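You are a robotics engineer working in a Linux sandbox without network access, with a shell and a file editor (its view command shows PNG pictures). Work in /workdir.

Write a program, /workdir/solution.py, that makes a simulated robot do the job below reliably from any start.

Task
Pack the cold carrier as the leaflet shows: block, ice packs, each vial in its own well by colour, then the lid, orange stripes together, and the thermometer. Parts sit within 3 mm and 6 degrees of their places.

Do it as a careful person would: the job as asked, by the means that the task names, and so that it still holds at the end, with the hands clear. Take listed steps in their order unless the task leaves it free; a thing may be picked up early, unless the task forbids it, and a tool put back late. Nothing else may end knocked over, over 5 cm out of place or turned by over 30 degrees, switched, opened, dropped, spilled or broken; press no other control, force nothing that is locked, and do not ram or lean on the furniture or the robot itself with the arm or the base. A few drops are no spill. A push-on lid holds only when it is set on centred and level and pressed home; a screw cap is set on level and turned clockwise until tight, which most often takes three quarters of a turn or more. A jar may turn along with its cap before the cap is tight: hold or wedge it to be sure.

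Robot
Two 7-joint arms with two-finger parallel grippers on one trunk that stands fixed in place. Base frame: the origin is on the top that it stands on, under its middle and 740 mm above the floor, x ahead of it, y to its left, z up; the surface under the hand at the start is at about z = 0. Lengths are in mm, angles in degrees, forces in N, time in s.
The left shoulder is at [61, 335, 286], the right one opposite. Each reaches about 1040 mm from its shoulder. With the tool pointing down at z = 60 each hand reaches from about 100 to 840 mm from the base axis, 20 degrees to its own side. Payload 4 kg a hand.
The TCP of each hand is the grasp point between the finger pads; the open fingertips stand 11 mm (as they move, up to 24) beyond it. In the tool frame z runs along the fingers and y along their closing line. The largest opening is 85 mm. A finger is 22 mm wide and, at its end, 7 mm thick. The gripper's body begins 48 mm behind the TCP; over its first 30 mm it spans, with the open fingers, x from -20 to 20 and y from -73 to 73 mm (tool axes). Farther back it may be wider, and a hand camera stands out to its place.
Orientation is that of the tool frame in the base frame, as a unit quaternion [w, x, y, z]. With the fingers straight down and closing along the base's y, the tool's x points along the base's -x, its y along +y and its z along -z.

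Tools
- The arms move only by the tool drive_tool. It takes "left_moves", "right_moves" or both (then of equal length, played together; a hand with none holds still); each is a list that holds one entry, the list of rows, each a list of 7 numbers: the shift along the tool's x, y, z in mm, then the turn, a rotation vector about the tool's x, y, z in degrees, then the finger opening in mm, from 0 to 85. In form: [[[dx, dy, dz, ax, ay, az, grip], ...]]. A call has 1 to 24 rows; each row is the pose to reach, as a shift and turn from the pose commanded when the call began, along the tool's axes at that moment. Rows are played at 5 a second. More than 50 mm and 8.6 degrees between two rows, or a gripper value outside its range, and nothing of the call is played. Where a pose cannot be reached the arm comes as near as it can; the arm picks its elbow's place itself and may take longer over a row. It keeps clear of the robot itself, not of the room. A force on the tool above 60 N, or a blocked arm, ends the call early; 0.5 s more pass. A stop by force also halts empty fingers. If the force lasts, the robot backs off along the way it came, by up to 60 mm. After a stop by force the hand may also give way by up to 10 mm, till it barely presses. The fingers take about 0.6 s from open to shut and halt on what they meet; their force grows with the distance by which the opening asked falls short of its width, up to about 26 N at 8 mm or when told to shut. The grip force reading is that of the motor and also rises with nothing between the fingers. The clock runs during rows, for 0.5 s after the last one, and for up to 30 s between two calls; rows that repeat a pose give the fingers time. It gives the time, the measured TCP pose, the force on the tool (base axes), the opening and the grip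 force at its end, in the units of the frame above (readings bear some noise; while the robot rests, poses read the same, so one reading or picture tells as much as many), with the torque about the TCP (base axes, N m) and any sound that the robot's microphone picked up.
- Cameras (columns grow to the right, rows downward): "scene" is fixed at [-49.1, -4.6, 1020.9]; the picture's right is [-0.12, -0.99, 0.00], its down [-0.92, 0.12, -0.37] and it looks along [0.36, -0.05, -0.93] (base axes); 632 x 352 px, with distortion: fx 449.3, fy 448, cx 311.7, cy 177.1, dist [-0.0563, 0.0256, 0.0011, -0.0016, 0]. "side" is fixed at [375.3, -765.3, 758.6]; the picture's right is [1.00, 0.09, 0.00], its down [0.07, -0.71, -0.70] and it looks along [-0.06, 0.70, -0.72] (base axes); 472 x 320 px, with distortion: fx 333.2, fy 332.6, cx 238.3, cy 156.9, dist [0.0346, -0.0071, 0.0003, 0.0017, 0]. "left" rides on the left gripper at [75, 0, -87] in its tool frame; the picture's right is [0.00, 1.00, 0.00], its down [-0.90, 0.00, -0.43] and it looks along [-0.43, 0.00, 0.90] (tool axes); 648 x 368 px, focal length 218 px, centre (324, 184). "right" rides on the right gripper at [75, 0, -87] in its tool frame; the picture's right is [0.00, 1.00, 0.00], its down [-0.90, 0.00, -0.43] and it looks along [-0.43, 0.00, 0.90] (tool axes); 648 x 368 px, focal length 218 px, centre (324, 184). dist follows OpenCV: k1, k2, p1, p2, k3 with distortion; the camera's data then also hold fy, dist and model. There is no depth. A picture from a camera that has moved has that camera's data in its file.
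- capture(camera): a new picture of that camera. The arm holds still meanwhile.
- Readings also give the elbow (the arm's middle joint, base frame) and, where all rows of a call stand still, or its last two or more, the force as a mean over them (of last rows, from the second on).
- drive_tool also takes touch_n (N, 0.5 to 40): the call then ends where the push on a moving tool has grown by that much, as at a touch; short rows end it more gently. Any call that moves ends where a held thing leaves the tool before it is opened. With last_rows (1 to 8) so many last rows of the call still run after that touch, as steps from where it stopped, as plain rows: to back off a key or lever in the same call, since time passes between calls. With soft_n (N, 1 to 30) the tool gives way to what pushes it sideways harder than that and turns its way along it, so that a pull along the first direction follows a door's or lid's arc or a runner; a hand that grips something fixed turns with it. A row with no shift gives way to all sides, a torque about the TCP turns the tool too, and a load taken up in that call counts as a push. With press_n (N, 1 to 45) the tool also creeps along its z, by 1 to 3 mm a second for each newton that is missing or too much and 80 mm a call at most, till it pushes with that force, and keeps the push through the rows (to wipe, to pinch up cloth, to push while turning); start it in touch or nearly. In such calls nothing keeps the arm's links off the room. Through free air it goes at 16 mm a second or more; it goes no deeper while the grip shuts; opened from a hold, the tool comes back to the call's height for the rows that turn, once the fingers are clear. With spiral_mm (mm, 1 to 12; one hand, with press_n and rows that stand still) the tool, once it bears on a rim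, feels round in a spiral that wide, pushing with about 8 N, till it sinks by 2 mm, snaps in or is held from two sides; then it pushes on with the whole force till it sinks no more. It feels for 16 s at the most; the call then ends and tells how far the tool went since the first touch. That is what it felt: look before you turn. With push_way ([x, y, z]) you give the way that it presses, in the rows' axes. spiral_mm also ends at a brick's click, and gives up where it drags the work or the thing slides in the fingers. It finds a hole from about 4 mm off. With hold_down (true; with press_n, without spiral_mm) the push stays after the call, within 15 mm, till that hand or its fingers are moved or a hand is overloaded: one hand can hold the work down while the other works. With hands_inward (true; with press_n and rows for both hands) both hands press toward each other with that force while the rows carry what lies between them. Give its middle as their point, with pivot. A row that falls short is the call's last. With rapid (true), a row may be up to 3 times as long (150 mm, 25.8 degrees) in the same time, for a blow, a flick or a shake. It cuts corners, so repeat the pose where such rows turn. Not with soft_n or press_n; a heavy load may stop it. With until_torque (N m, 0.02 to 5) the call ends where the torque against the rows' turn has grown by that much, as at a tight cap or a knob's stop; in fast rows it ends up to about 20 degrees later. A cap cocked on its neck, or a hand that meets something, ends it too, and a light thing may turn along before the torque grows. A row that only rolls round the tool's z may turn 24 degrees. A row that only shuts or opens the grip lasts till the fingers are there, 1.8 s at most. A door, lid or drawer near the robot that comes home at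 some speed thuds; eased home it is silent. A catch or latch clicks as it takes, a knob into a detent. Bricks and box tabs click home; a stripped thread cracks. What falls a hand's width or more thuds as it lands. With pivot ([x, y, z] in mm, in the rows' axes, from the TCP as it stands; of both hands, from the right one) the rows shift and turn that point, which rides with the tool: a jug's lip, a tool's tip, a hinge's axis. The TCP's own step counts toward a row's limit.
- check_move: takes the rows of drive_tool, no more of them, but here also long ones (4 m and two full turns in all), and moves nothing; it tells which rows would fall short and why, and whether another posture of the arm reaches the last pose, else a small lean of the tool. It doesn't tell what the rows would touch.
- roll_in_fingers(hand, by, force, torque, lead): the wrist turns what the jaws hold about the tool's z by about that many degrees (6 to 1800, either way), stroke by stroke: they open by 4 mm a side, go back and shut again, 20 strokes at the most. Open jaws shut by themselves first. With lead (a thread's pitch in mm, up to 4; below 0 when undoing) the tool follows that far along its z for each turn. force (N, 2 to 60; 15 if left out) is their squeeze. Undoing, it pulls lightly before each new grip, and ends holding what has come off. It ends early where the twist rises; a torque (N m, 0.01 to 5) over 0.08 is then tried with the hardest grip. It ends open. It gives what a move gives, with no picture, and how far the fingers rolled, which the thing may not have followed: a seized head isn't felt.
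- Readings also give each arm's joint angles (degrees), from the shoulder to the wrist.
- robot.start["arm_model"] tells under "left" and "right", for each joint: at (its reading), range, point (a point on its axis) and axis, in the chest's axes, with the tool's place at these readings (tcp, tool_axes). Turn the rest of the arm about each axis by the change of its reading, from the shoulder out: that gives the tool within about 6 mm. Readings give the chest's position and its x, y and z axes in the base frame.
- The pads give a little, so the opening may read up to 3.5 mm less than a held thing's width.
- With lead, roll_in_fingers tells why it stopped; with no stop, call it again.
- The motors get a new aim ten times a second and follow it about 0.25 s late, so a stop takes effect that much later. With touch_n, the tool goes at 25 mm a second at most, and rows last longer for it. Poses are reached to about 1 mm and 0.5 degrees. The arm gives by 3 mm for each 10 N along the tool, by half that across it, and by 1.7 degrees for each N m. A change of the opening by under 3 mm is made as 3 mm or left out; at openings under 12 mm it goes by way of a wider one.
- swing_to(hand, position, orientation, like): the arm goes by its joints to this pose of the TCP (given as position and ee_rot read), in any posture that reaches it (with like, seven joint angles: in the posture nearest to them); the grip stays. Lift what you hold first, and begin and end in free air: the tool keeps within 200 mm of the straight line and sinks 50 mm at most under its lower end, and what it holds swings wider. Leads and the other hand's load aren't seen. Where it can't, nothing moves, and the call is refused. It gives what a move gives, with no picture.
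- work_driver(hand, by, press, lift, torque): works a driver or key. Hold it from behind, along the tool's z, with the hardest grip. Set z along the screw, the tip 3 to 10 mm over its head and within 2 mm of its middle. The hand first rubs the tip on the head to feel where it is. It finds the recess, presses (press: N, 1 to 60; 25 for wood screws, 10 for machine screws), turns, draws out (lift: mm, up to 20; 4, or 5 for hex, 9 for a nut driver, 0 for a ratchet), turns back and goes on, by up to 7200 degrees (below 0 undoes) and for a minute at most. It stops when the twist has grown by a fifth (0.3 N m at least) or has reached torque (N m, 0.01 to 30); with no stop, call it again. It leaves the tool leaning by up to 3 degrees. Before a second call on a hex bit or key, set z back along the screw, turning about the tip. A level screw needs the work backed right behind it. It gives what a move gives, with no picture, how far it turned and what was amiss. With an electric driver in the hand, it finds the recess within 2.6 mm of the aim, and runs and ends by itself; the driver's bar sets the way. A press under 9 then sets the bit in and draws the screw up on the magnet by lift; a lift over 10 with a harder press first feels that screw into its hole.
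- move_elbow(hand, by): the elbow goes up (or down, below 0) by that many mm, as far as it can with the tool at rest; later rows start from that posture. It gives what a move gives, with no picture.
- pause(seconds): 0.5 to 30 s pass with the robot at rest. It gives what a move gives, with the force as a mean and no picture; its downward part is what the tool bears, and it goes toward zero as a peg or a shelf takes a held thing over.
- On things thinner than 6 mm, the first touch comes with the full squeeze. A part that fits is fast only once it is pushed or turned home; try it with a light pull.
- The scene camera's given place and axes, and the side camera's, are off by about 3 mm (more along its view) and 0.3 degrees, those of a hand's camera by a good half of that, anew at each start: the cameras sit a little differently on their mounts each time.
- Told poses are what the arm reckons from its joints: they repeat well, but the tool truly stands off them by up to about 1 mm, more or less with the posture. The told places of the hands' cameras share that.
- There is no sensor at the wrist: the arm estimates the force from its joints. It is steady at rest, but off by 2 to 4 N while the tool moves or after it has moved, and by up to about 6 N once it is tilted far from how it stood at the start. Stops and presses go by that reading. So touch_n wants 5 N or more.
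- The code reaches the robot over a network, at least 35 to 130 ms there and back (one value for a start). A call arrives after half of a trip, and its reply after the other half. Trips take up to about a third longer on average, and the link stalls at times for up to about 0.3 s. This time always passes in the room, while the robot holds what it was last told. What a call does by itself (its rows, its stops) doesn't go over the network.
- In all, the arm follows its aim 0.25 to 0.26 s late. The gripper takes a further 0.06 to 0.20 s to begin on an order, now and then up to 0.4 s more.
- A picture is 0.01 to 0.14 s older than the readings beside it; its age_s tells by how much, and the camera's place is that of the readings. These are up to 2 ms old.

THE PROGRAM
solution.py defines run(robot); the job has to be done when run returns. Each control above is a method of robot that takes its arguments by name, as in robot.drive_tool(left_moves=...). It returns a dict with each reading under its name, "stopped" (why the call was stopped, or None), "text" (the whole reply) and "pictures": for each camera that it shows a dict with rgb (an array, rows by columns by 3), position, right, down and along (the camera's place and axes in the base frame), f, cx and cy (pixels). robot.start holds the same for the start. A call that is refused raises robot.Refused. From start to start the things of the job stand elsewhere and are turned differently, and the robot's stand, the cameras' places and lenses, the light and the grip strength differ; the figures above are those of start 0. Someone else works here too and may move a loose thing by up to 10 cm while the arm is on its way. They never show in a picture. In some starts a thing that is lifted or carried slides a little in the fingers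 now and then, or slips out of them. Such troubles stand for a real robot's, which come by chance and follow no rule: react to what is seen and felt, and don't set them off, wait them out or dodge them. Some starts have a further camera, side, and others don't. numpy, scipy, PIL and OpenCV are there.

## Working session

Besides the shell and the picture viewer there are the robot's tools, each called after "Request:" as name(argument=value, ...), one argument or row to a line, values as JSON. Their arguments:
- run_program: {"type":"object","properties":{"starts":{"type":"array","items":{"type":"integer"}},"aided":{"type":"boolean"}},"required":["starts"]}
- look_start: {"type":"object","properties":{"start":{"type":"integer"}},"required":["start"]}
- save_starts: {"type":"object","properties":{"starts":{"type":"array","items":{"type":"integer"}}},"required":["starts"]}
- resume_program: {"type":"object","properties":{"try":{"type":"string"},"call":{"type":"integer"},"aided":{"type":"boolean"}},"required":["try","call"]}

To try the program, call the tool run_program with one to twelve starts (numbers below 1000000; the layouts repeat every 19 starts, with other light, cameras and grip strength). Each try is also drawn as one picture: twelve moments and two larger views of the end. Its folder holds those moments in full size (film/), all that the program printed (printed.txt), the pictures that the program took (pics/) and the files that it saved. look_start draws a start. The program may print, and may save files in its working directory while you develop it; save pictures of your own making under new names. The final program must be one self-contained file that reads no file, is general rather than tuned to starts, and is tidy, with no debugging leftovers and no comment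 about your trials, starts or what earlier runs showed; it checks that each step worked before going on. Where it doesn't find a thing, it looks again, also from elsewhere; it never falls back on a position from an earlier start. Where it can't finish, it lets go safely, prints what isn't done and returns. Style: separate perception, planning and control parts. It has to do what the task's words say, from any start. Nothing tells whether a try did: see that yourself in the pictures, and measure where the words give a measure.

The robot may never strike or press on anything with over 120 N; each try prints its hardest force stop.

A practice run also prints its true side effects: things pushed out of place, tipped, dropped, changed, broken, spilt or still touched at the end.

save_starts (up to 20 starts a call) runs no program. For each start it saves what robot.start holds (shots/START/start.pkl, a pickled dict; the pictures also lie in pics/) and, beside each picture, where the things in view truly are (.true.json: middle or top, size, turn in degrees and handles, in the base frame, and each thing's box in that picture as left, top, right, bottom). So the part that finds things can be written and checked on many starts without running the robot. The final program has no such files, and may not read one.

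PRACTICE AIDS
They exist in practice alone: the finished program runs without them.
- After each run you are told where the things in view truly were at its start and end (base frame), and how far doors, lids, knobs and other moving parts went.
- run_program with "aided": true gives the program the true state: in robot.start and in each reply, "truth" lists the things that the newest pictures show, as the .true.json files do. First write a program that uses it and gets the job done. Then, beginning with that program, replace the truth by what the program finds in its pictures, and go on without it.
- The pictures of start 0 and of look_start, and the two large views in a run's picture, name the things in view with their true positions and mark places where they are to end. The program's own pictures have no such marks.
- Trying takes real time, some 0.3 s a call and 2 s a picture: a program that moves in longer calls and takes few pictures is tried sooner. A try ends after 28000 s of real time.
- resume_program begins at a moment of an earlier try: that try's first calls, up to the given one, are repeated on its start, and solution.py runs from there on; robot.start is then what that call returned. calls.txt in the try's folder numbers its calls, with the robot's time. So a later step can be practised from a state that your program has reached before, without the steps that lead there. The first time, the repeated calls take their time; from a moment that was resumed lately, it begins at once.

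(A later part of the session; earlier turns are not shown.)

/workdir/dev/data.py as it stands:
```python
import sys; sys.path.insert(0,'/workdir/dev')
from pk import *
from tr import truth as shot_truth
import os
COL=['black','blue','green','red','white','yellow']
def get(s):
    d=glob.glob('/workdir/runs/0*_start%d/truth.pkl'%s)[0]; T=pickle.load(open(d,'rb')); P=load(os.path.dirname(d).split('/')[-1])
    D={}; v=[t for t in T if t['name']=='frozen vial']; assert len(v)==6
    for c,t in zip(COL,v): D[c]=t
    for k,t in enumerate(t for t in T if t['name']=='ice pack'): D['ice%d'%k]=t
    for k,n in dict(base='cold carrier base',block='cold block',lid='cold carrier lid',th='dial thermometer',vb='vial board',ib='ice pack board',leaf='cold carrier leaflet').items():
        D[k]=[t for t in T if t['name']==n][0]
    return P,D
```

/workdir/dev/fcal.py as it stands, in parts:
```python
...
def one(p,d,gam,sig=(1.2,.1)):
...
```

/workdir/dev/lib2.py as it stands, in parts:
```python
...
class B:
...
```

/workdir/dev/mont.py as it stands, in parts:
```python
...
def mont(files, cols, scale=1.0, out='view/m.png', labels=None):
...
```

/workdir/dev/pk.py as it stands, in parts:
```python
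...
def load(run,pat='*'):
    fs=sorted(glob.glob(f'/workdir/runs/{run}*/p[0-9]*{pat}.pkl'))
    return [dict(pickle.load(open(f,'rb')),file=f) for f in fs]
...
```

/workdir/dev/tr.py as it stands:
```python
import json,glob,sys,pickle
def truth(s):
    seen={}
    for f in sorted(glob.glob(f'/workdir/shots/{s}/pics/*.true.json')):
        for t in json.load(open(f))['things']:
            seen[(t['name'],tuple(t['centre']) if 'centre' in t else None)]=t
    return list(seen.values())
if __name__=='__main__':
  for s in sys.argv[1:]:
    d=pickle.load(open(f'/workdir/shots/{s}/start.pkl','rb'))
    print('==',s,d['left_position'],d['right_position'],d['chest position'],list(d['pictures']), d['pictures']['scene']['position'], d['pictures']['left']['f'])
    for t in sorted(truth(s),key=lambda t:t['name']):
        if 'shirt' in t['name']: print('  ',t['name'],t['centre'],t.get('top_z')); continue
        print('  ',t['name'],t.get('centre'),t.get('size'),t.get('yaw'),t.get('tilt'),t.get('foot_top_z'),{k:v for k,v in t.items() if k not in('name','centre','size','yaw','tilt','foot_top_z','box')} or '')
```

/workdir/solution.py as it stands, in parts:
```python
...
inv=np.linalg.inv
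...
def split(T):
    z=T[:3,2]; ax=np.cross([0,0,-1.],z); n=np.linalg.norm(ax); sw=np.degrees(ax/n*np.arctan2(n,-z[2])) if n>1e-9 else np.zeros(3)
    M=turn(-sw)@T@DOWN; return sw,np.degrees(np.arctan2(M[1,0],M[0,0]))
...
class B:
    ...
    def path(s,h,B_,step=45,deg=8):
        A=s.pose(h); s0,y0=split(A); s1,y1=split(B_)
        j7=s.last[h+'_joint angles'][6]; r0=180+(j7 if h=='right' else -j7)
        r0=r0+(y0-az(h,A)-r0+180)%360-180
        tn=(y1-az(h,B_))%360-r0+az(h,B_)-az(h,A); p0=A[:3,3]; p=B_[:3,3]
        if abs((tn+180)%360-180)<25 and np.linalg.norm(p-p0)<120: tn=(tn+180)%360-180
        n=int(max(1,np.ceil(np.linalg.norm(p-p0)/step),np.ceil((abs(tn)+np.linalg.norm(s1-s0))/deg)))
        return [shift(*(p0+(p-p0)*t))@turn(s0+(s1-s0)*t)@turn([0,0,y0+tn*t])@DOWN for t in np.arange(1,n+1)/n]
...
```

View /workdir/view/m.png

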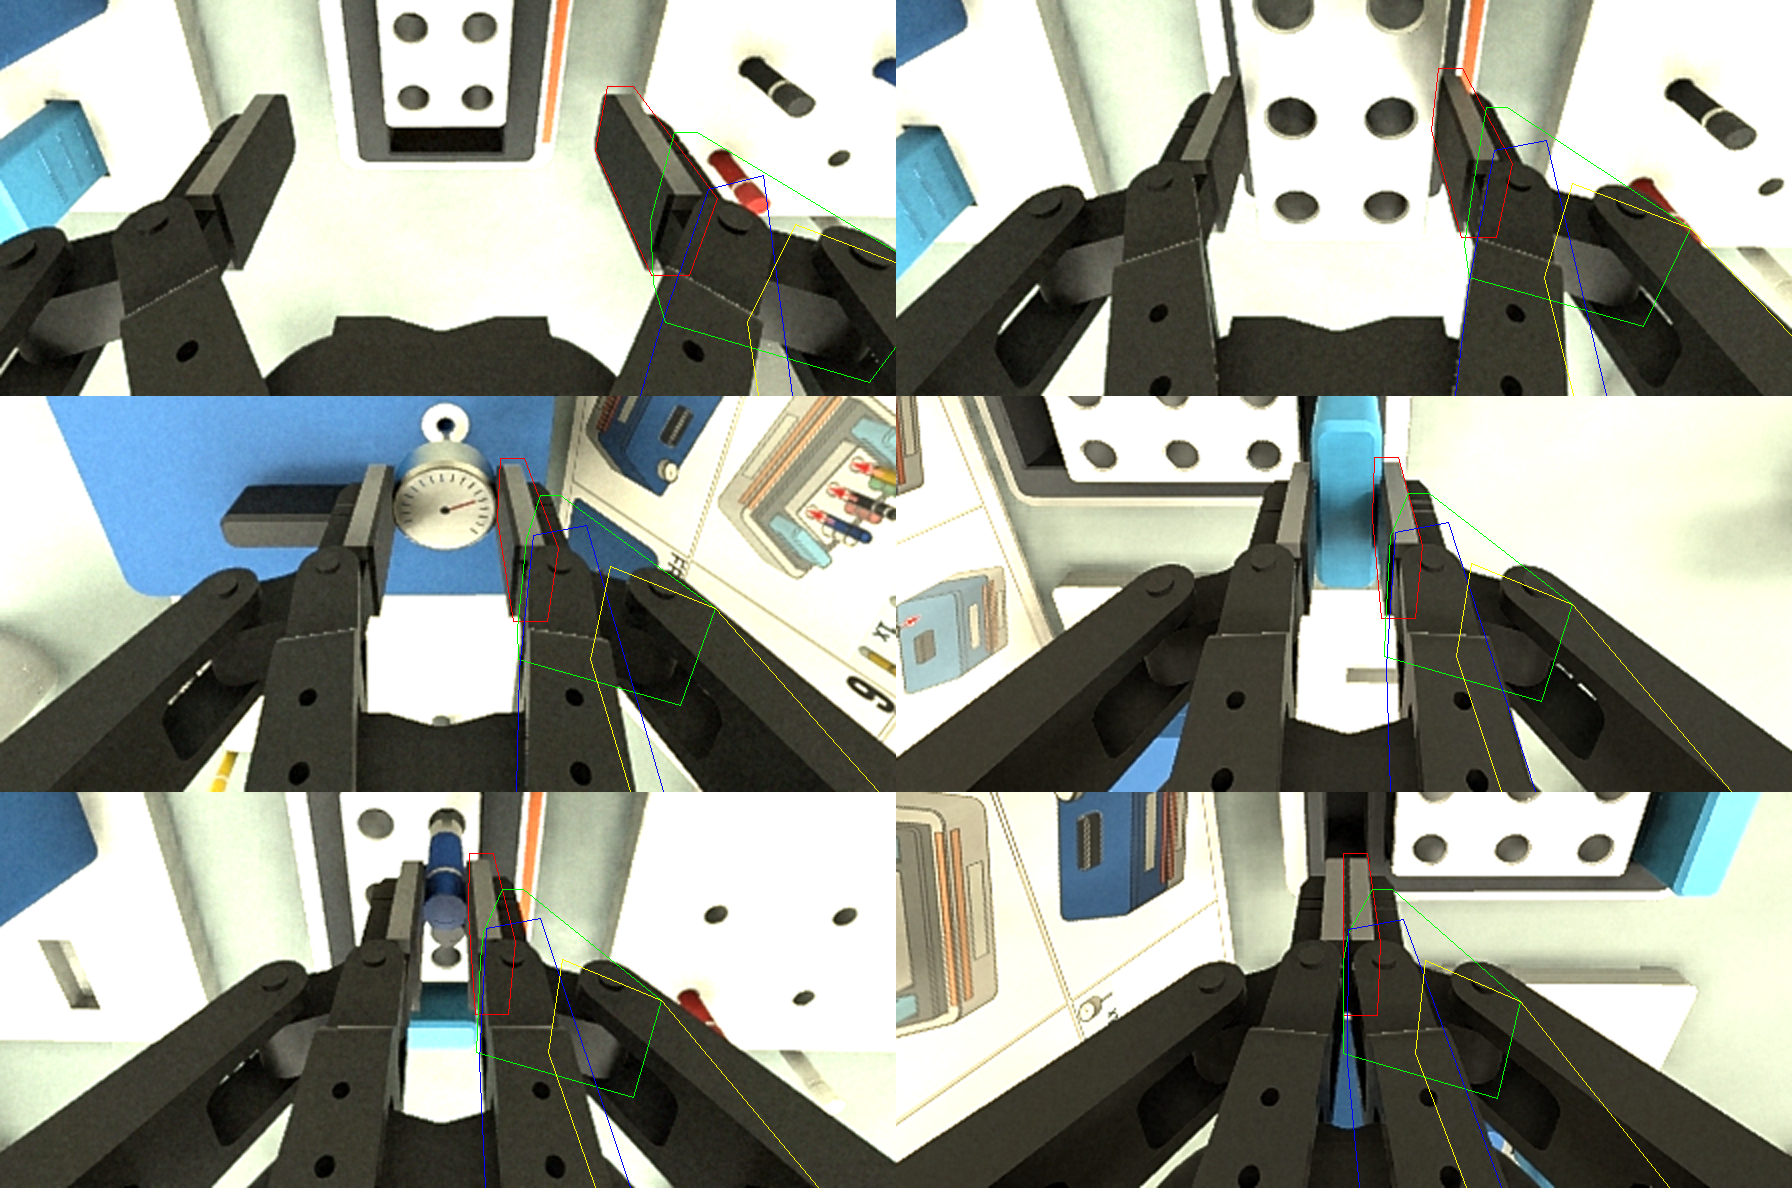

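```bash
cd /workdir
cat > build.sh <<'E'
#!/bin/bash
cd /workdir; cat src/[a-z]_*.py > dev/sol.py
if [ "$1" = final ]; then cp dev/sol.py solution.py; fi
if [ "$1" = debug ]; then cat dev/sol.py dev/debug_tail.py > solution.py; fi
E
chmod +x build.sh
cat > src/a_geometry.py <<'E'
"""Packs the cold carrier as its leaflet shows.

Lengths are in mm, angles in degrees, poses are 4 x 4 matrices in the base frame. The file has
five parts: geometry, the things of the job, perception, planning and control.
"""
import itertools
from dataclasses import dataclass, field

import cv2
import numpy as np
from numpy.linalg import inv, norm
from scipy.optimize import least_squares
from scipy.spatial.transform import Rotation

# ======================================================================================
# Geometry
# ======================================================================================


def shift(x=0.0, y=0.0, z=0.0):
    pose = np.eye(4)
    pose[:3, 3] = x, y, z
    return pose


def turn(x=0.0, y=0.0, z=0.0):
    """The pose that turns by a rotation vector."""
    pose = np.eye(4)
    pose[:3, :3] = cv2.Rodrigues(np.radians([x, y, z]))[0]
    return pose


def rotation_vector(pose):
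    return np.degrees(Rotation.from_matrix(pose[:3, :3]).as_rotvec())


def carry(pose, points):
    """Points of a pose's own frame in the outer frame; a stack of poses gives a stack."""
    if pose.ndim == 2:
        return points @ pose[:3, :3].T + pose[:3, 3]
    return points @ pose[:, :3, :3].transpose(0, 2, 1) + pose[:, None, :3, 3]


def heading(vector):
    return np.degrees(np.arctan2(vector[1], vector[0]))


def wrap(angle):
    return (angle + 180) % 360 - 180


def tilt(pose):
    """The angle between a pose's z axis and straight up."""
    return np.degrees(np.arccos(np.clip(pose[2, 2], -1, 1)))


def unit(vectors):
    return vectors / np.maximum(norm(vectors, axis=-1, keepdims=True), 1e-9)


class Prism:
    """An upright prism whose section is a rounded rectangle or a circle."""

    def __init__(self, length, width, radius, bottom, top, x=0.0, y=0.0):
        self.radius, self.bottom, self.top = radius, bottom, top
        self.middle = np.array([x, y, (bottom + top) / 2])
        self.half = np.array([length, width, top - bottom]) / 2
        self.core = self.half[:2] - radius

    def ring(self, spacing):
        """Points round the section, their outward normals and the length that each stands for."""
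        points, normals, lengths = [], [], []
        for quarter, corner in enumerate(self.core * [[1, 1], [-1, 1], [-1, -1], [1, -1]]):
            out = np.array([np.cos(quarter * np.pi / 2), np.sin(quarter * np.pi / 2)])
            back = np.array([out[1], -out[0]])
            straight, arc = 2 * self.core[1 - quarter % 2], self.radius * np.pi / 2
            count = int(np.ceil(straight / spacing))
            for k in range(count):
                points.append(corner + self.radius * out + back * straight * (k + 0.5) / count)
                normals.append(out)
                lengths.append(straight / count)
            count = round(arc / spacing) if self.core.any() else max(2, round(arc / spacing))
            for k in range(count):
                angle = (quarter + (k + 0.5) / count) * np.pi / 2
                normals.append([np.cos(angle), np.sin(angle)])
                points.append(corner + self.radius * np.array(normals[-1]))
                lengths.append(arc / count)
        return np.array(points) + self.middle[:2], np.array(normals), np.array(lengths)

    def flank(self, eyes, side):
        """Where the section's outline turns away from each eye, on its left or right side."""
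        eyes = eyes[:, :2] - self.middle[:2]
        point = np.zeros_like(eyes)
        for _ in range(3):
            normal = unit(point - eyes)[:, ::-1] * [-side, side]
            point = np.sign(normal) * self.core + self.radius * normal
        return point + self.middle[:2], (np.abs(eyes) > self.half[:2] + 5).any(axis=1)

    def distance(self, points):
        """The distance of points from the prism, below zero inside it."""
        offset = np.abs(points - self.middle)
        flat = offset[..., :2] - self.core
        sideways = (np.hypot(*np.moveaxis(np.maximum(flat, 0), -1, 0))
                    + np.minimum(flat.max(axis=-1), 0) - self.radius)
        upward = offset[..., 2] - self.half[2]
        return (np.hypot(np.maximum(sideways, 0), np.maximum(upward, 0))
                + np.minimum(np.maximum(sideways, upward), 0))

    def hides(self, points, eye, margin):
        """Whether the prism, grown by the margin, stands between each point and the eye."""
        start, ray = points - self.middle, eye - points + 1e-9
        half = self.half + margin
        if self.core.any():
            half[:2] -= 0.3 * self.radius * (margin < 0)
        ends = np.array([(-half - start) / ray, (half - start) / ray])
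        enter = np.maximum(ends.min(axis=0).max(axis=-1), 0)
        leave = np.minimum(ends.max(axis=0).min(axis=-1), 1)
        if self.core.any():
            return enter < leave
        start, ray = start[..., :2], ray[..., :2]
        nearest = np.clip(-(start * ray).sum(-1) / (ray * ray).sum(-1), enter, leave)
        return (enter < leave) & (norm(start + nearest[..., None] * ray, axis=-1) < half[0])

    def surface(self, spacing):
        """Points all over the prism's sides and ends."""
        ring = self.ring(spacing)[0] - self.middle[:2]
        levels = np.linspace(-1, 1, 1 + int(np.ceil(2 * self.half[2] / spacing)))
        scales = np.linspace(1, 0, 1 + int(np.ceil(self.half[:2].min() / spacing)))[1:]
        rings = [(1, level) for level in levels] + list(itertools.product(scales, (-1, 1)))
        return self.middle + np.vstack([
            np.column_stack([ring * scale, np.full(len(ring), level * self.half[2])])
            for scale, level in rings])


def cylinder(diameter, bottom, top, x=0.0, y=0.0):
    return Prism(diameter, diameter, diameter / 2, bottom, top, x, y)


E
cat > src/b_things.py <<'E'
# ======================================================================================
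# The things of the job. Each has its frame in the middle of its foot, with z up.
# ======================================================================================


@dataclass(eq=False)
class Shape:
    solids: list                                 # prisms that make up its body
    marks: list = field(default_factory=list)    # (flat prism, 1 if darker inside, -1 if lighter)
    patches: list = field(default_factory=list)  # (colour, points that show it)
    outlines: dict = field(default_factory=dict)

    def __post_init__(self):
        self.skin = np.vstack([solid.surface(min(12.0, solid.half.max())) for solid in self.solids])
        self.middle = (self.skin.min(axis=0) + self.skin.max(axis=0)) / 2
        self.reach = norm(self.skin - self.middle, axis=1).max()


@dataclass(eq=False)
class Thing:
    name: str
    shape: Shape
    pose: np.ndarray = None

    @property
    def middle(self):
        return carry(self.pose, self.shape.middle)


def spots(xs, ys, zs):
    return np.array(list(itertools.product(xs, ys, zs)), float)


WELLS = {"green": (-34, 14), "red": (0, 14), "white": (34, 14),
         "yellow": (-34, -14), "black": (0, -14), "blue": (34, -14)}
SLOTS = (-68.1, 68.1)
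PORT = (56, 34)
BOARD_TOP = 16

BASE = Shape(
    [Prism(196, 116, 12, 0, 39.5), Prism(170, 90, 6, 40, 51.5)],
    [(Prism(99.8, 55.8, 0, 51, 51), 1), (Prism(160, 7, 0, 40, 40, y=-52), 0)]
    + [(Prism(19.6, 57.6, 0, 51, 51, x=x), 1) for x in SLOTS],
    [("orange", spots((-70, -35, 0, 35, 70), [-52], [40])),
     ("dark", spots((-70, 0, 70), (-35, 0, 35), [52]))])
BLOCK = Shape(
    [Prism(98, 54, 3, 0, 41.5)],
    [(cylinder(14.4, 41.3, 41.3, x, y), 1) for x, y in WELLS.values()],
    [("dim", spots((-34, 0, 34), (-14, 14), [42])), ("plain", spots((-17, 17), (-14, 14), [42]))])
ICE_PACK = Shape(
    [Prism(18, 56, 2, 1.5, 64.5)],
    patches=[("ice", spots((-5, 5), (-22, 0, 22), (20, 40, 60)))])
LID = Shape(
    [Prism(196, 116, 12, 0, 69.5), Prism(58, 16, 3, 70, 93.5)],
    [(cylinder(18, 70, 70, *PORT), -1), (cylinder(7, 70, 70, *PORT), 1)],
    [("navy", spots((-88, -50, 88), (-48, 0, 48), [70])), ("dark", spots((-20, 0, 20), [0], [92])),
     ("plain", spots((50, 62), (30, 38), [70]))])
VIALS = {colour: Shape([cylinder(13, 41, 50), cylinder(12, 0, 40)],
                       patches=[(colour, spots([0], [0], (20, 27, 34, 44, 49)))])
         for colour in WELLS}
THERMOMETER = Shape([cylinder(32, 36, 48), cylinder(4.5, 0, 36)])
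BOARD = Shape(
    [Prism(260, 280, 6, 0, 15.5)],
    patches=[("white", spots((-115, -60, 0, 60, 115), (-125, -60, 0, 60, 125), [16]))])


E
cat > src/c_perception.py <<'E'
# ======================================================================================
# Perception
# ======================================================================================

HUES = {"red": (0, 18), "orange": (-38, 16), "yellow": (-79, 16), "green": (-140, 22),
        "blue": (120, 16), "navy": (137, 12), "ice": (156, 10)}
CAMERA_MOUNT = shift(75.1, 0, -87.1) @ turn(y=-25.49) @ turn(z=90)


def fingertip(opening):
    """How far the fingertips stand beyond the TCP."""
    return np.sqrt(57.15 ** 2 - (opening / 2 - 5.8) ** 2) - 32.8


def finger_pieces(opening):
    """The corners of the convex pieces of both fingers, in the tool frame."""
    y, z = opening / 2, fingertip(opening)
    pad = [(11, y, z), (11, y + 7, z), (11, y + 8, z - 38), (11, y, z - 38)]
    links = [(12, y + 7, z - 19), (12, y + 12, z - 19), (13.5, y + 32, z - 52),
             (13.5, y / 2 + 54, -100), (19.5, 5, -88), (19.5, y + 1, z - 42)]
    return [np.vstack([np.multiply(piece, (x, side, 1)) for x in (-1, 1)])
            for piece in (pad, links) for side in (-1, 1)]


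def sample(image, uv, smooth=True):
    """The image's values at a two-dimensional array of places."""
    return cv2.remap(image, uv.astype(np.float32), None,
                     cv2.INTER_LINEAR if smooth else cv2.INTER_NEAREST)


class View:
    """A picture of a hand camera with the camera's pose, and what is derived from it."""

    def __init__(self, picture, camera, opening):
        self.camera, self.eye = camera, camera[:3, 3]
        self.focal = picture["f"]
        self.centre = np.array([picture["cx"], picture["cy"]]) - 0.5
        self.rgb = picture["rgb"].astype(np.float32)
        red, green, blue = np.moveaxis(self.rgb, -1, 0)
        self.channels = np.dstack([0.3 * red + 0.59 * green + 0.11 * blue,
                                   1.5 * (red - green), 0.75 * (red + green) - 1.5 * blue])
        self.channels[..., 1:] = cv2.GaussianBlur(self.channels[..., 1:], (0, 0), 0.6)
        self.clear = self._clear_of_gripper(opening)
        self.edges, self.noise = self._find_edges()
        self.maps = {}

    def _clear_of_gripper(self, opening):
        clear = np.ones(self.rgb.shape[:2], np.uint8)
        for piece in finger_pieces(opening):
            uv = self.pixels(carry(inv(CAMERA_MOUNT), piece))
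            cv2.fillConvexPoly(clear, cv2.convexHull(np.round(uv).astype(np.int32)), 0)
        clear[int(self.centre[1] + 0.64 * self.focal):] = 0
        return cv2.erode(clear, np.ones((5, 5)), borderValue=0)

    def _find_edges(self):
        """Thin edges as vectors of their doubled angle, and the slope that the grain causes."""
        smooth = cv2.GaussianBlur(self.channels, (0, 0), 0.8)
        dx, dy = (cv2.Sobel(smooth, cv2.CV_32F, *order, scale=1 / 8) for order in ((1, 0), (0, 1)))
        doubled = (dx * dx - dy * dy).sum(axis=2) + 2j * (dx * dy).sum(axis=2)
        slope, angle = np.sqrt(np.abs(doubled)), np.angle(doubled)
        noise = max(1.5, 2.0 * float(np.median(slope[self.clear > 0])))
        grid = np.dstack(np.indices(slope.shape)[::-1])
        across = np.dstack([np.cos(angle / 2), np.sin(angle / 2)])
        near, far = ([sample(slope, grid + side * step * across) for side in (-1, 1)]
                     for step in (1.0, 3.0))
        ridge = (slope - np.minimum(*far)).clip(0) * (slope >= np.maximum(*near)) * self.clear
        weight = ridge ** 2 / (ridge ** 2 + noise ** 2)
        return np.dstack([weight * np.cos(angle), weight * np.sin(angle)]), noise

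    def spread_edges(self, blur):
        """The edges, widened so that a line that passes nearby still meets them."""
        if blur not in self.maps:
            spread = cv2.GaussianBlur(self.edges, (0, 0), blur) * (2.5 * blur)
            self.maps[blur] = spread / np.maximum(norm(spread, axis=2, keepdims=True), 1)
        return self.maps[blur]

    def likeness(self, colour):
        """How much each pixel has that colour, from 0 to 1, whatever the light is like."""
        if "chroma" not in self.maps:
            logs = np.log(cv2.GaussianBlur(self.rgb, (0, 0), 0.6) + 5)
            chroma = (logs[..., 0] - logs[..., 1]) + 1j * (logs[..., 2] - logs[..., 1])
            grey = (np.abs(chroma + 0.12j) < 0.2) & (self.clear > 0)
            cast = np.median(chroma[grey].real) + 1j * np.median(chroma[grey].imag)
            self.maps["chroma"] = chroma - cast
            self.maps["light"] = logs[..., 1] - np.median(logs[..., 1][grey])
        if colour not in self.maps:
            chroma, light = self.maps["chroma"], self.maps["light"]
            vivid = np.clip((np.abs(chroma) - 0.14) / 0.16, 0, 1)
            if colour in HUES:
                hue, width = HUES[colour]
                like = vivid * np.exp(-0.5 * (wrap(np.angle(chroma, deg=True) - hue) / width) ** 2)
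            else:
                start, full = {"white": (-0.4, 0.1), "plain": (-0.5, -0.1), "dim": (0.2, -0.3),
                               "dark": (-0.15, -0.5), "black": (-0.15, -0.5)}[colour]
                like = (1 - vivid) * np.clip((light - start) / (full - start), 0, 1)
            self.maps[colour] = like.astype(np.float32)
        return self.maps[colour]

    def pixels(self, points):
        """Where points of the camera's frame lie in the picture."""
        return points[..., :2] / np.maximum(points[..., 2:], 1) * self.focal + self.centre

    def shows(self, points):
        """Whether points of the base frame lie in the picture, clear of the gripper."""
        uv = self.pixels(carry(inv(self.camera), np.reshape(points, (-1, 3))))
        column, row = np.round(uv).astype(int).T
        rows, columns = self.clear.shape
        return self.clear[row.clip(0, rows - 1), column.clip(0, columns - 1)] > 0

    def hidden(self, points, things):
        """Whether one of the things stands in front of each point of the base frame."""
        hidden = np.zeros(points.shape[:-1], bool)
        for thing in things:
            back = inv(thing.pose)
            own, eye = carry(back, points), carry(back, self.eye)
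            for solid in thing.shape.solids:
                hidden |= solid.hides(own, eye, 0.5 if solid.top > 20 else -0.5)
        return hidden


class Outline:
    """Points along all the edges that a shape may show."""

    def __init__(self, shape, spacing):
        self.shape = shape
        rings = [(solid, height, face, 1, 0) for solid in shape.solids
                 for height, face in ((solid.top, 1), (solid.bottom, -1))
                 if solid.half[:2].max() > spacing / 2]
        rings += [(mark, mark.top, 1, 0, darker) for mark, darker in shape.marks]
        rows = [[x, y, height, -ny, nx, 0, nx * sided, ny * sided, face, length, darker]
                for prism, height, face, sided, darker in rings
                for (x, y), (nx, ny), length in zip(*prism.ring(spacing))]
        self.fixed = len(rows)
        self.flanks = []
        for solid, side in itertools.product(shape.solids, (-1, 1)):
            count = int(np.ceil(2 * solid.half[2] / spacing))
            length = 2 * solid.half[2] / count
            self.flanks.append((solid, side, slice(len(rows), len(rows) + count)))
            rows += [[0, 0, solid.bottom + (k + 0.5) * length, 0, 0, 1, 0, 0, 0, length, 0]
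                     for k in range(count)]
        rows = np.array(rows, np.float32)
        self.points, self.tangents, self.sides = rows[:, :3], rows[:, 3:6], rows[:, 6:8]
        self.faces, self.lengths, self.darker = rows[:, 8:].T

    @classmethod
    def of(cls, shape, spacing):
        if spacing not in shape.outlines:
            shape.outlines[spacing] = cls(shape, spacing)
        return shape.outlines[spacing]

    def project(self, view, poses):
        """For a stack of poses: the points in the shape's frame and in the camera's, their
        pixels, the edges' directions there, and the length in pixels that each point shows."""
        local = (inv(view.camera) @ poses).astype(np.float32)
        eyes = -np.einsum("nij,ni->nj", local[:, :3, :3], local[:, :3, 3])
        facing = ((eyes[:, :2] @ self.sides.T > (self.points[:, :2] * self.sides).sum(axis=1))
                  | ((eyes[:, 2:] - self.points[:, 2]) * self.faces > 0))
        points = np.tile(self.points, (len(poses), 1, 1))
        for solid, side, span in self.flanks:
            place, outside = solid.flank(eyes, side)
            points[:, span, :2], facing[:, span] = place[:, None], outside[:, None]
        seen = carry(local, points)
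        depth = np.maximum(seen[..., 2:], 1)
        rays = seen[..., :2] / depth
        tangents = self.tangents @ local[:, :3, :3].transpose(0, 2, 1)
        along = (tangents[..., :2] - rays * tangents[..., 2:]) * (view.focal / depth)
        scale = np.hypot(along[..., 0], along[..., 1]) + 1e-6
        uv = rays * view.focal + view.centre.astype(np.float32)
        length = facing * sample(view.clear, uv, smooth=False) * scale * self.lengths
        return points, seen, uv, along / scale[..., None], length

    def hidden(self, view, pose, points, others):
        """Which of the points the shape's own body or other things hide."""
        eye = carry(inv(pose), view.eye)
        hidden = view.hidden(carry(pose, points), others)
        for solid in self.shape.solids:
            hidden |= solid.hides(points, eye, -1.2)
        return hidden


def rate(shape, poses, views, step):
    """A quick measure of how well the views show the shape within a step of each pose."""
    outline = Outline.of(shape, max(9.0, round(shape.reach / 2.5)))
    sums = np.zeros((len(poses), 2 + 2 * len(shape.patches)))
    middles = carry(poses, shape.middle[None])[:, 0]
    for view in views:
        blur = max(0.7, round(step * view.focal / view.eye[2] * 0.8) / 2)
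        near = norm(middles - view.eye, axis=1) < 1.35 * view.eye[2] + shape.reach
        chosen = np.flatnonzero(near & (view.shows(middles) | (shape.reach > 80)))
        for part in np.array_split(chosen, 1 + len(chosen) // 2000) if len(chosen) else ():
            _, _, uv, along, length = outline.project(view, poses[part])
            columns = [(edge_match(view, blur, uv, along) * length).sum(axis=1), length.sum(axis=1)]
            for colour, points in shape.patches:
                uv = view.pixels(carry(inv(view.camera) @ poses[part], points))
                clear = sample(view.clear, uv, smooth=False)
                columns += [(sample(view.likeness(colour), uv) * clear).mean(axis=1),
                            clear.mean(axis=1)]
            sums[part] += np.column_stack(columns)
    score = sums[:, 0] / (sums[:, 1] + shape.reach)
    if shape.patches:
        score += 0.5 * (sums[:, 2::2] / (sums[:, 3::2] + 0.3)).mean(axis=1)
    return score


def edge_match(view, blur, uv, along):
    """1 where the picture has an edge in that direction, -1 where one runs across it."""
    found = sample(view.spread_edges(blur), uv)
    x, y = along[..., 0], along[..., 1]
    return found[..., 0] * (y * y - x * x) - found[..., 1] * (2 * x * y)


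def judge(shape, pose, views, others):
    """The share of the shape's visible edges and colours that the views bear out, and the
    length of those edges in pixels."""
    outline = Outline.of(shape, 2.0 if shape.reach < 50 else 5.0)
    matched = total = 0.0
    colours = np.zeros((len(shape.patches), 2))
    for view in views:
        points, _, uv, along, length = outline.project(view, pose[None])
        if not length.any():
            continue
        length = length * ~outline.hidden(view, pose, points[0], others)
        matched += (edge_match(view, 0.9, uv, along) * length).sum()
        total += length.sum()
        for sums, (colour, points) in zip(colours, shape.patches):
            points = carry(pose, points)
            shown = view.shows(points) & ~view.hidden(points, others)
            uv = view.pixels(carry(inv(view.camera), points))
            sums += sample(view.likeness(colour), uv[None])[0] @ shown, shown.sum()
    colour = np.mean([like / count for like, count in colours if count] or [1.0])
    return matched / (total + shape.reach), colour, total


def find_steps(view, uv, normals, darker, reach):
    """The distance along each normal to the clearest step in colour, and its clearness."""
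    offsets = np.arange(-reach - 2, reach + 2.01, 0.25)
    line = uv[:, None] + offsets[:, None] * normals[:, None]
    aside = normals[:, None, ::-1] * [0.7, -0.7]
    profile = (sample(view.channels, line + aside) + sample(view.channels, line - aside)) / 2
    kernel = np.arange(-7, 8) * np.exp(-0.5 * (np.arange(-7, 8) / 2.4) ** 2)
    change = cv2.filter2D(profile, -1, kernel[None] * 4 / (kernel @ np.arange(-7, 8)))
    slope = norm(change, axis=2) * (change[..., 0] * darker[:, None] >= 0)
    before, here, after = slope[:, 7:-9], slope[:, 8:-8], slope[:, 9:-7]
    merit = np.sqrt(here) * np.exp(-(offsets[8:-8] / reach) ** 2) * (here > before) * (here >= after)
    best = np.arange(len(uv)), merit.argmax(axis=1)
    before, here, after = before[best], here[best], after[best]
    fraction = 0.5 * (before - after) / np.minimum(before - 2 * here + after, -1e-6)
    clearness = (merit[best] > 0) * here ** 2 / (here ** 2 + (2 * view.noise) ** 2)
    return offsets[8:-8][best[1]] + 0.25 * fraction.clip(-1, 1), clearness


def fit(shape, guess, views, others, freedom, reaches=(4, 3, 2, 1.5, 1.5)):
    """Moves a guessed pose till the shape's edges lie on those of the views.

    freedom tells how far the shape's middle may shift along, and the shape turn about, the
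    axes of the base frame.
    """
    outline = Outline.of(shape, 2.0 if shape.reach < 50 else 5.0)
    middle = carry(guess, shape.middle)
    stiffness = np.diag(1 / np.square(freedom, dtype=float))
    pose, change, hidden = guess, np.zeros(6), {}
    for reach in reaches:
        rows, misses, weights = [], [], []
        for view in views:
            points, seen, uv, along, length = (a[0] for a in outline.project(view, pose[None]))
            if not length.any():
                continue
            if view not in hidden or reach == reaches[2]:
                hidden[view] = outline.hidden(view, pose, points, others)
            use = (length > 0.2) & ~hidden[view]
            if not use.any():
                continue
            normals, seen = along[use, ::-1] * [-1, 1], seen[use]
            offset, clearness = find_steps(view, uv[use], normals, outline.darker[use], reach)
            depthwise = -(normals * seen[:, :2]).sum(axis=1) / seen[:, 2]
            pull = np.column_stack([normals, depthwise]) * view.focal / seen[:, 2:]
            pull = pull @ view.camera[:3, :3].T
            lever = carry(pose, points[use] - shape.middle) - pose[:3, 3]
            rows.append(np.hstack([pull, np.radians(np.cross(lever, pull))]))
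            misses.append(offset)
            weights.append(clearness * np.minimum(length[use], 3) * (1 + np.abs(outline.darker[use])))
        if not rows:
            break
        rows, misses, weights = np.vstack(rows), np.concatenate(misses), np.concatenate(weights)
        step = np.zeros(6)
        for scale in reach * np.array([0.6, 0.4, 0.25, 0.25]):
            weighted = rows.T * (weights / (1 + ((misses - rows @ step) / scale) ** 2) ** 2)
            step = np.linalg.solve(weighted @ rows + stiffness, weighted @ misses - stiffness @ change)
        change += step
        pose = shift(*(middle + change[:3])) @ turn(*change[3:]) @ shift(*-middle) @ guess
    return pose


def best_apart(poses, scores, count, spacing, shape):
    """The best poses, leaving out those that nearly repeat a better one."""
    order = np.argsort(-scores)[:40 * count]
    probes = carry(poses[order], shape.probes).reshape(len(order), -1)
    kept, open_ = [], np.ones(len(order), bool)
    while open_.any() and len(kept) < count:
        kept.append(open_.argmax())
        open_ &= np.abs(probes - probes[kept[-1]]).max(axis=1) > spacing
    return poses[order[kept]], scores[order[kept]]


def search(shape, stances, area, views, step, freedom, beam=60):
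    """The most likely poses of a shape that has one of the stances somewhere in the area.

    A stance is a pose whose place in x and y is left open; the area is (x0, x1, y0, y1).
    """
    places = spots(np.arange(area[0], area[1] + step, step),
                   np.arange(area[2], area[3] + step, step), [0])
    poses = np.repeat(np.array(stances), len(places), axis=0)
    poses[:, :3, 3] += np.tile(places, (len(stances), 1))
    scores = rate(shape, poses, views, step)
    dice = np.random.default_rng(0)
    loose = np.array(freedom) > 1
    while step > 1.2:
        poses, scores = best_apart(poses, scores, beam, 1.5 * step, shape)
        step, beam = step / 1.6, max(6, int(beam / 1.6))
        for _ in range(2):
            moves = dice.uniform(-1, 1, (len(poses), 24, 6)) * loose * step
            moves[:, 0] = 0
            turns = Rotation.from_rotvec(moves[..., 3:].reshape(-1, 3) / shape.reach).as_matrix()
            trials = np.repeat(poses, 24, axis=0)
            middles = carry(trials, shape.middle[None])[:, 0] + moves[..., :3].reshape(-1, 3)
            trials[:, :3, :3] = turns @ trials[:, :3, :3]
            trials[:, :3, 3] = middles - trials[:, :3, :3] @ shape.middle
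            rated = rate(shape, trials, views, step).reshape(-1, 24)
            poses = trials.reshape(-1, 24, 4, 4)[np.arange(len(poses)), rated.argmax(axis=1)]
            scores = rated.max(axis=1)
    return best_apart(poses, scores, beam, 4, shape)[0]


E
python3 - <<'E'
import re
s=open('/workdir/src/b_things.py').read()
s=s.replace("""        self.reach = norm(self.skin - self.middle, axis=1).max()
""","""        self.reach = norm(self.skin - self.middle, axis=1).max()
        self.round = not any(solid.core.any() for solid in self.solids)
        self.probes = self.middle + self.reach * spots(*([[0], [0], (-1, 1)] if self.round
                                                         else [(-1, 1), [0], (0, 1)]))
""")
a=s.index('def spots'); b=s.index('WELLS =')
sp=s[a:b]; s=s[:a]+s[b:]
open('/workdir/src/b_things.py','w').write(s)
g=open('/workdir/src/a_geometry.py').read().replace('class Prism:',sp+'class Prism:')
open('/workdir/src/a_geometry.py','w').write(g)
E
./build.sh
cat > dev/tv.py <<'E'
import sys; sys.path.insert(0,'/workdir/dev')
from data import *
from sol import *
import sol, time
import fcal3, fcal
def told(p):
    T=np.eye(4); T[:3,0]=p['right']; T[:3,1]=p['down']; T[:3,2]=p['along']; T[:3,3]=p['position']
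    U,_,V=np.linalg.svd(T[:3,:3]); T[:3,:3]=U@V; return T
def views(P):
    cal={}
    for h in('left','right'):
        E=[fcal.one(p,np.array([11.45,42.87,44.25,49.5,-26.13]),1)[0] for p in P if p['hand']==h and p['read'][h+'_gripper_width']>84][:5]
        if not E: continue
        e=np.median(E,0); cal[h]=shift(*(CAMERA_MOUNT[:3,:3].T@e[:3]))@turn(*e[3:6])
    V=[]
    for p in P:
        v=View(p,told(p)@cal[p['hand']],p['read'][p['hand']+'_gripper_width']); v.name=p['file'].split('/')[-1][1:-4]; v.hand=p['hand']; V.append(v)
    return V
SHAPES=dict(base=BASE,block=BLOCK,lid=LID,th=THERMOMETER,vb=BOARD,ib=BOARD,ice0=ICE_PACK,ice1=ICE_PACK,**VIALS)
def true_things(D):
    out={}
    for k,sh in SHAPES.items():
        t=D[k]; h={'vb':38}.get(k,t['size'][2])
        out[k]=Thing(k,sh,shift(*t['centre'])@turn(z=t['yaw'])@turn(x=t['tilt'])@shift(z=-h/2))
    return out
def draw(v,thing,others=(),im=None,s=1,o=(0,0),col=(0,255,0),sp=2.0):
    ol=Outline.of(thing.shape,sp); pts,_,uv,al,ln=(a[0] for a in ol.project(v,thing.pose[None]))
    use=(ln>0)&~ol.hidden(v,thing.pose,pts,others)
    for q in uv[use]: 
        x,y=np.round((q-o+.5)*s-.5).astype(int)
        if 0<=y<im.shape[0]-1 and 0<=x<im.shape[1]-1: im[y:y+1+(s>3),x:x+1+(s>3)]=col
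def crop(v,thing,others=(),size=400,gain=1.0,sp=2.0,extra=()):
    c=carry(inv(v.camera),thing.middle); uv=v.pixels(c); r=int(thing.shape.reach*1.25*v.focal/c[2])+4
    o=np.round(uv-r).astype(int); im=cv2.getRectSubPix(np.clip(v.rgb[:,:,::-1]*gain,0,255).astype('u1'),(2*r+1,2*r+1),tuple(map(float,o+r)))
    s=size/(2*r+1); im=cv2.resize(im,(size,size),interpolation=cv2.INTER_CUBIC)
    if sp: draw(v,thing,others,im,s,o,sp=sp)
    for t in extra: draw(v,t,others,im,s,o,(0,0,255),sp=sp)
    return im
LEVEL=(20,20,.3,.1,.1,20); FREE=(20,20,20,20,20,20)
E
python3 - <<'E'
import sys; sys.path.insert(0,'dev')
from tv import *
P,D=get(76); t=time.time(); V=views(P); print(time.time()-t)
print(inv(told(P[0]))@shift(*P[0]['read']['left_position'])@np.diag([-1,1,-1,1])@CAMERA_MOUNT)
T=true_things(D); ims=[]
for k,vi in [('base',19),('base',2),('block',19),('lid',10),('ice0',11),('th',21),('green',23),('white',22)]:
    th=T[k]; oth=[t for t in T.values() if t is not th]; t=time.time()
    p=fit(th.shape,th.pose,V,oth,LEVEL); print(k,(inv(th.pose)@p)[:3,3].round(2),rotation_vector(inv(th.pose)@p).round(2),np.round(judge(th.shape,p,V,oth),2),round(time.time()-t,2))
    th.pose=p; ims.append(crop(V[vi],th,oth,440,1.2,3.0))
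mont(ims,4,1,'view/m.png')
E
```

```text
1.0434932708740234
[[ 9.99995803e-01 -9.86148809e-04  2.72427125e-03  7.98871473e-01]
 [ 9.91087385e-04  9.99997867e-01 -1.81205155e-03  2.63776059e-01]
 [-2.72247849e-03  1.81474394e-03  9.99994647e-01 -3.19728886e-01]
 [ 0.00000000e+00  0.00000000e+00  0.00000000e+00  1.00000000e+00]]
base [-0.12 -2.32  0.64] [-1.1  -0.1  -0.37] [6.000000e-01 8.800000e-01 3.108807e+04] 0.76
base [-0.03 -0.21 -0.08] [-0.29  0.01  0.02] [6.000000e-01 8.800000e-01 3.106939e+04] 0.36
block [-1.21  0.48  0.84] [-0.08  0.12 -0.12] [6.30000e-01 1.00000e+00 9.64263e+03] 0.19
lid [1.85 0.02 0.09] [ 0.03 -0.09  0.01] [7.30000e-01 9.90000e-01 8.15745e+03] 0.23
ice0 [ 1.69  0.43 -0.7 ] [ 0.    0.01 -0.02] [6.20000e-01 8.80000e-01 1.34147e+03] 0.13
th [ 0.91 -0.73  0.04] [ 0.01  0.   -0.01] [4.5000e-01 1.0000e+00 1.8456e+03] 0.11
green [-0.78 -0.43  0.24] [-0.    0.01  0.  ] [5.40000e-01 9.50000e-01 2.36445e+03] 0.21
white [-0.7   0.32  0.58] [-0.03  0.02 -0.01] [3.60000e-01 7.10000e-01 1.77228e+03] 0.15
```

View /workdir/view/m.png

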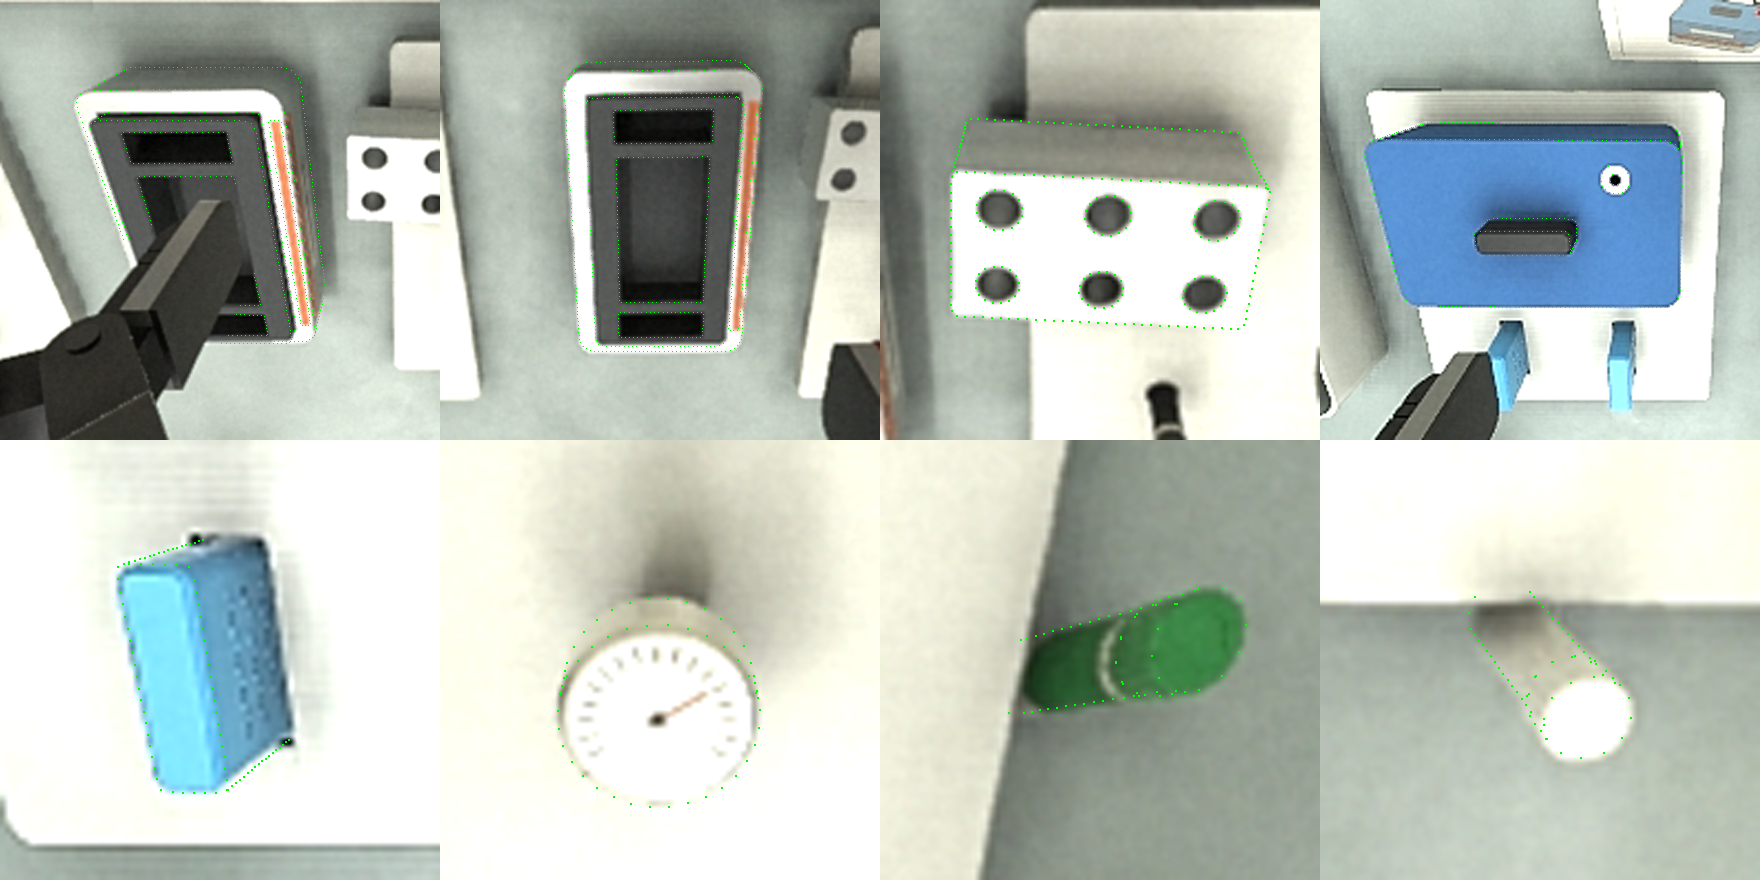

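```bash
cd /workdir; cat > dev/cache.py <<'E'
import sys; sys.path.insert(0,'/workdir/dev')
from tv import *
def cams(s):
    f='/workdir/view/cam%d.pkl'%s
    P,D=get(s)
    if not os.path.exists(f): pickle.dump([v.camera for v in views(P)],open(f,'wb'))
    return P,D,pickle.load(open(f,'rb'))
def gv(s,idx=None):
    P,D,C=cams(s); V=[]
    for k,(p,c) in enumerate(zip(P,C)):
        if idx is None or k in idx:
            v=View(p,c,p['read'][p['hand']+'_gripper_width']); v.name=p['file'].split('/')[-1][1:-4]; v.hand=p['hand']; V.append(v)
    return V,D
E
cat > dev/dims.py <<'E'
import sys; sys.path.insert(0,'/workdir/dev')
from cache import *
FACT={
'base':(lambda p:Shape([Prism(p[0],p[1],p[2],p[3],p[4]),Prism(p[5],p[6],p[7],p[8],p[9])],[(Prism(p[10],p[11],0,p[12],p[12]),1),(Prism(p[13],p[14],0,p[15],p[15],y=p[16]),0)]+[(Prism(p[17],p[18],0,p[12],p[12],x=x*p[19]),1) for x in(-1,1)]),[196,116,12.2,0,39.5,170.2,90.2,4.1,40.1,51.5,99.8,55.8,51,160.2,7,40,-52,19.6,57.6,68.1],['base']),
'block':(lambda p:Shape([Prism(p[0],p[1],p[2],p[3],p[4])],[(cylinder(p[5],p[6],p[6],np.sign(x)*p[7],np.sign(y)*p[8]),1) for x,y in WELLS.values()]),[98,54,2.3,0,41.5,14.4,41.3,34,14],['block']),
'ice':(lambda p:Shape([Prism(p[0],p[1],p[2],1.5,p[3])]),[18.2,56.3,2.3,64.6],['ice0','ice1']),
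'lid':(lambda p:Shape([Prism(p[0],p[1],p[2],p[3],p[4]),Prism(p[5],p[6],2.2,70.2,p[7])],[(cylinder(p[8],p[9],p[9],p[11],p[12]),-1),(cylinder(p[10],p[9],p[9],p[11],p[12]),1)]),[196,116,12.2,0,69.5,58,16,93.5,18,70,7,56,34],['lid']),
'vial':(lambda p:Shape([cylinder(p[0],p[1],p[2]),cylinder(p[3],0,p[4])]),[13,38.5,50,12,35.3],COL),
'th':(lambda p:Shape([cylinder(p[0],p[1],p[2]),cylinder(p[3],0,35.7)],[(cylinder(p[4],p[5],p[5]),0)][:0]),[32,36.3,48,4.5,29.4,48],['th']),
}
def rowsof(shape,shapes,pose,V,oth,sp):
    ol=Outline.of(shape,sp); ols=[Outline.of(s,sp) for s in shapes]; out=[]
    for v in V:
        pts,seen,uv,al,ln=(a[0] for a in ol.project(v,pose[None]))
        use=(ln>.2)&~ol.hidden(v,pose,pts,oth)&(seen[:,2]<330)
        if use.sum()<5: continue
        n=al[use,::-1]*[-1,1]; off,cl=find_steps(v,uv[use],n,ol.darker[use],2); se=seen[use]
        pull=np.column_stack([n,-(n*se[:,:2]).sum(1)/se[:,2]])*v.focal/se[:,2:]@v.camera[:3,:3].T
        lever=carry(pose,pts[use]-shape.middle)-pose[:3,3]
        J=np.hstack([pull,np.radians(np.cross(lever,pull))])
        K=np.array([((o.project(v,pose[None])[2][0][use]-uv[use])*n).sum(1)/.02 if len(o.points)==len(ol.points) else np.zeros(use.sum()) for o in ols]).T
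        out.append((J,K,off,cl*np.minimum(ln[use],3)))
    return [np.concatenate(a) for a in zip(*out)] if out else None
names=sys.argv[1].split(','); par={n:np.array(FACT[n][1],float) for n in names}
for it in range(3):
    H={n:np.eye(len(par[n]))*1. for n in names}; g={n:np.zeros(len(par[n])) for n in names}; rs={n:[] for n in names}
    for s in range(59,78,1):
        V,D=gv(s,range(14,26) if names[0] not in('lid','ice') else range(8,14)); T=true_things(D)
        for n in names:
            f,_,keys=FACT[n]; shape=f(par[n]); shapes=[f(par[n]+.02*e) for e in np.eye(len(par[n]))]
            for k in keys:
                if D[k]['tilt'] not in(0,180): continue
                oth=[t for t in T.values() if t.name!=k]; fr=(20,20,.05,.01,.01,20)
                pose=fit(shape,T[k].pose,V,oth,fr)
                if n in('lid','ice'):
                    ol=None
                r=rowsof(shape,shapes,pose,V,oth,2.0 if shape.reach<50 else 5.) if n not in('lid','ice') else None
                if n in('lid','ice'):
                    import types
                    src=rowsof.__code__; r=types.FunctionType(src.replace(co_consts=tuple(520 if c==330 else c for c in src.co_consts)),globals())(shape,shapes,pose,V,oth,2.0 if shape.reach<50 else 5.)
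                if r is None: continue
                J,K,off,w=r; w=w/(1+(off/.7)**2)**2
                A=(J.T*w)@J+np.diag(1/np.square([20,20,.01,.01,.01,20])); B=(J.T*w)@K
                H[n]+=(K.T*w)@K-B.T@np.linalg.solve(A,B); g[n]+=(K.T*w)@off-B.T@np.linalg.solve(A,(J.T*w)@off); rs[n].append(np.median(abs(off)))
    for n in names:
        par[n]+=1.3*np.linalg.solve(H[n],g[n]); print(n,it,par[n].round(2),'res',np.mean(rs[n]).round(3),flush=True)
E
(python3 dev/dims.py base,block,vial,th > view/d1.txt &  python3 dev/dims.py lid,ice > view/d2.txt; wait); cat view/d1.txt view/d2.txt
```

```text
base 0 [ 1.9552e+02  1.1542e+02  1.1720e+01  3.0000e-02  4.0320e+01  1.7006e+02
  8.9950e+01  3.5600e+00  4.0350e+01  5.1600e+01  9.9530e+01  5.5550e+01
  5.1160e+01  1.6018e+02  6.8600e+00  4.0330e+01 -5.2010e+01  1.9370e+01
  5.7340e+01  6.8020e+01] res 0.656
block 0 [97.46 53.47  1.87  0.35 41.69 14.22 41.59 34.01 14.  ] res 0.52
vial 0 [12.96 38.86 49.98 12.26 35.67] res 0.298
th 0 [31.78 35.81 47.79  4.39 29.4  48.  ] res 0.48
base 1 [195.34 115.26  11.58   0.29  40.79 170.    89.6    2.99  40.64  51.74
  99.43  55.37  51.22 160.08   6.46  40.99 -52.2   19.29  57.19  68.  ] res 0.538
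block 1 [97.13 53.19  1.6   0.9  41.85 14.19 41.77 34.01 14.01] res 0.398
vial 1 [12.95 39.02 49.97 12.34 35.83] res 0.279
th 1 [31.65 35.55 47.59  4.31 29.4  48.  ] res 0.469
base 2 [195.27 115.24  11.53   0.57  41.02 169.98  89.31   2.54  40.94  51.88
  99.39  55.28  51.29 160.04   6.01  41.78 -52.58  19.27  57.13  67.98] res 0.473
block 2 [96.97 53.19  1.6   1.41 41.99 14.23 41.91 34.01 14.01] res 0.333
vial 2 [12.95 39.09 49.97 12.36 35.9 ] res 0.278
th 2 [31.56 35.39 47.42  4.23 29.4  48.  ] res 0.46
lid 0 [195.94 115.84  12.76   0.2   69.11  57.9   15.28  92.54  18.47  69.76
   6.2   56.01  34.  ] res 0.289
ice 0 [17.73 56.11  4.12 63.66] res 0.58
lid 1 [1.9594e+02 1.1583e+02 1.2820e+01 1.8000e-01 6.9030e+01 5.7880e+01
 1.5090e+01 9.2230e+01 1.8530e+01 6.9670e+01 6.0300e+00 5.6000e+01
 3.3980e+01] res 0.222
ice 1 [17.81 55.93  5.76 63.35] res 0.321
lid 2 [1.9594e+02 1.1583e+02 1.2830e+01 1.7000e-01 6.9000e+01 5.7880e+01
 1.5040e+01 9.2090e+01 1.8540e+01 6.9650e+01 6.0000e+00 5.6000e+01
 3.3980e+01] res 0.218
ice 2 [17.86 55.66  5.86 63.31] res 0.205
```

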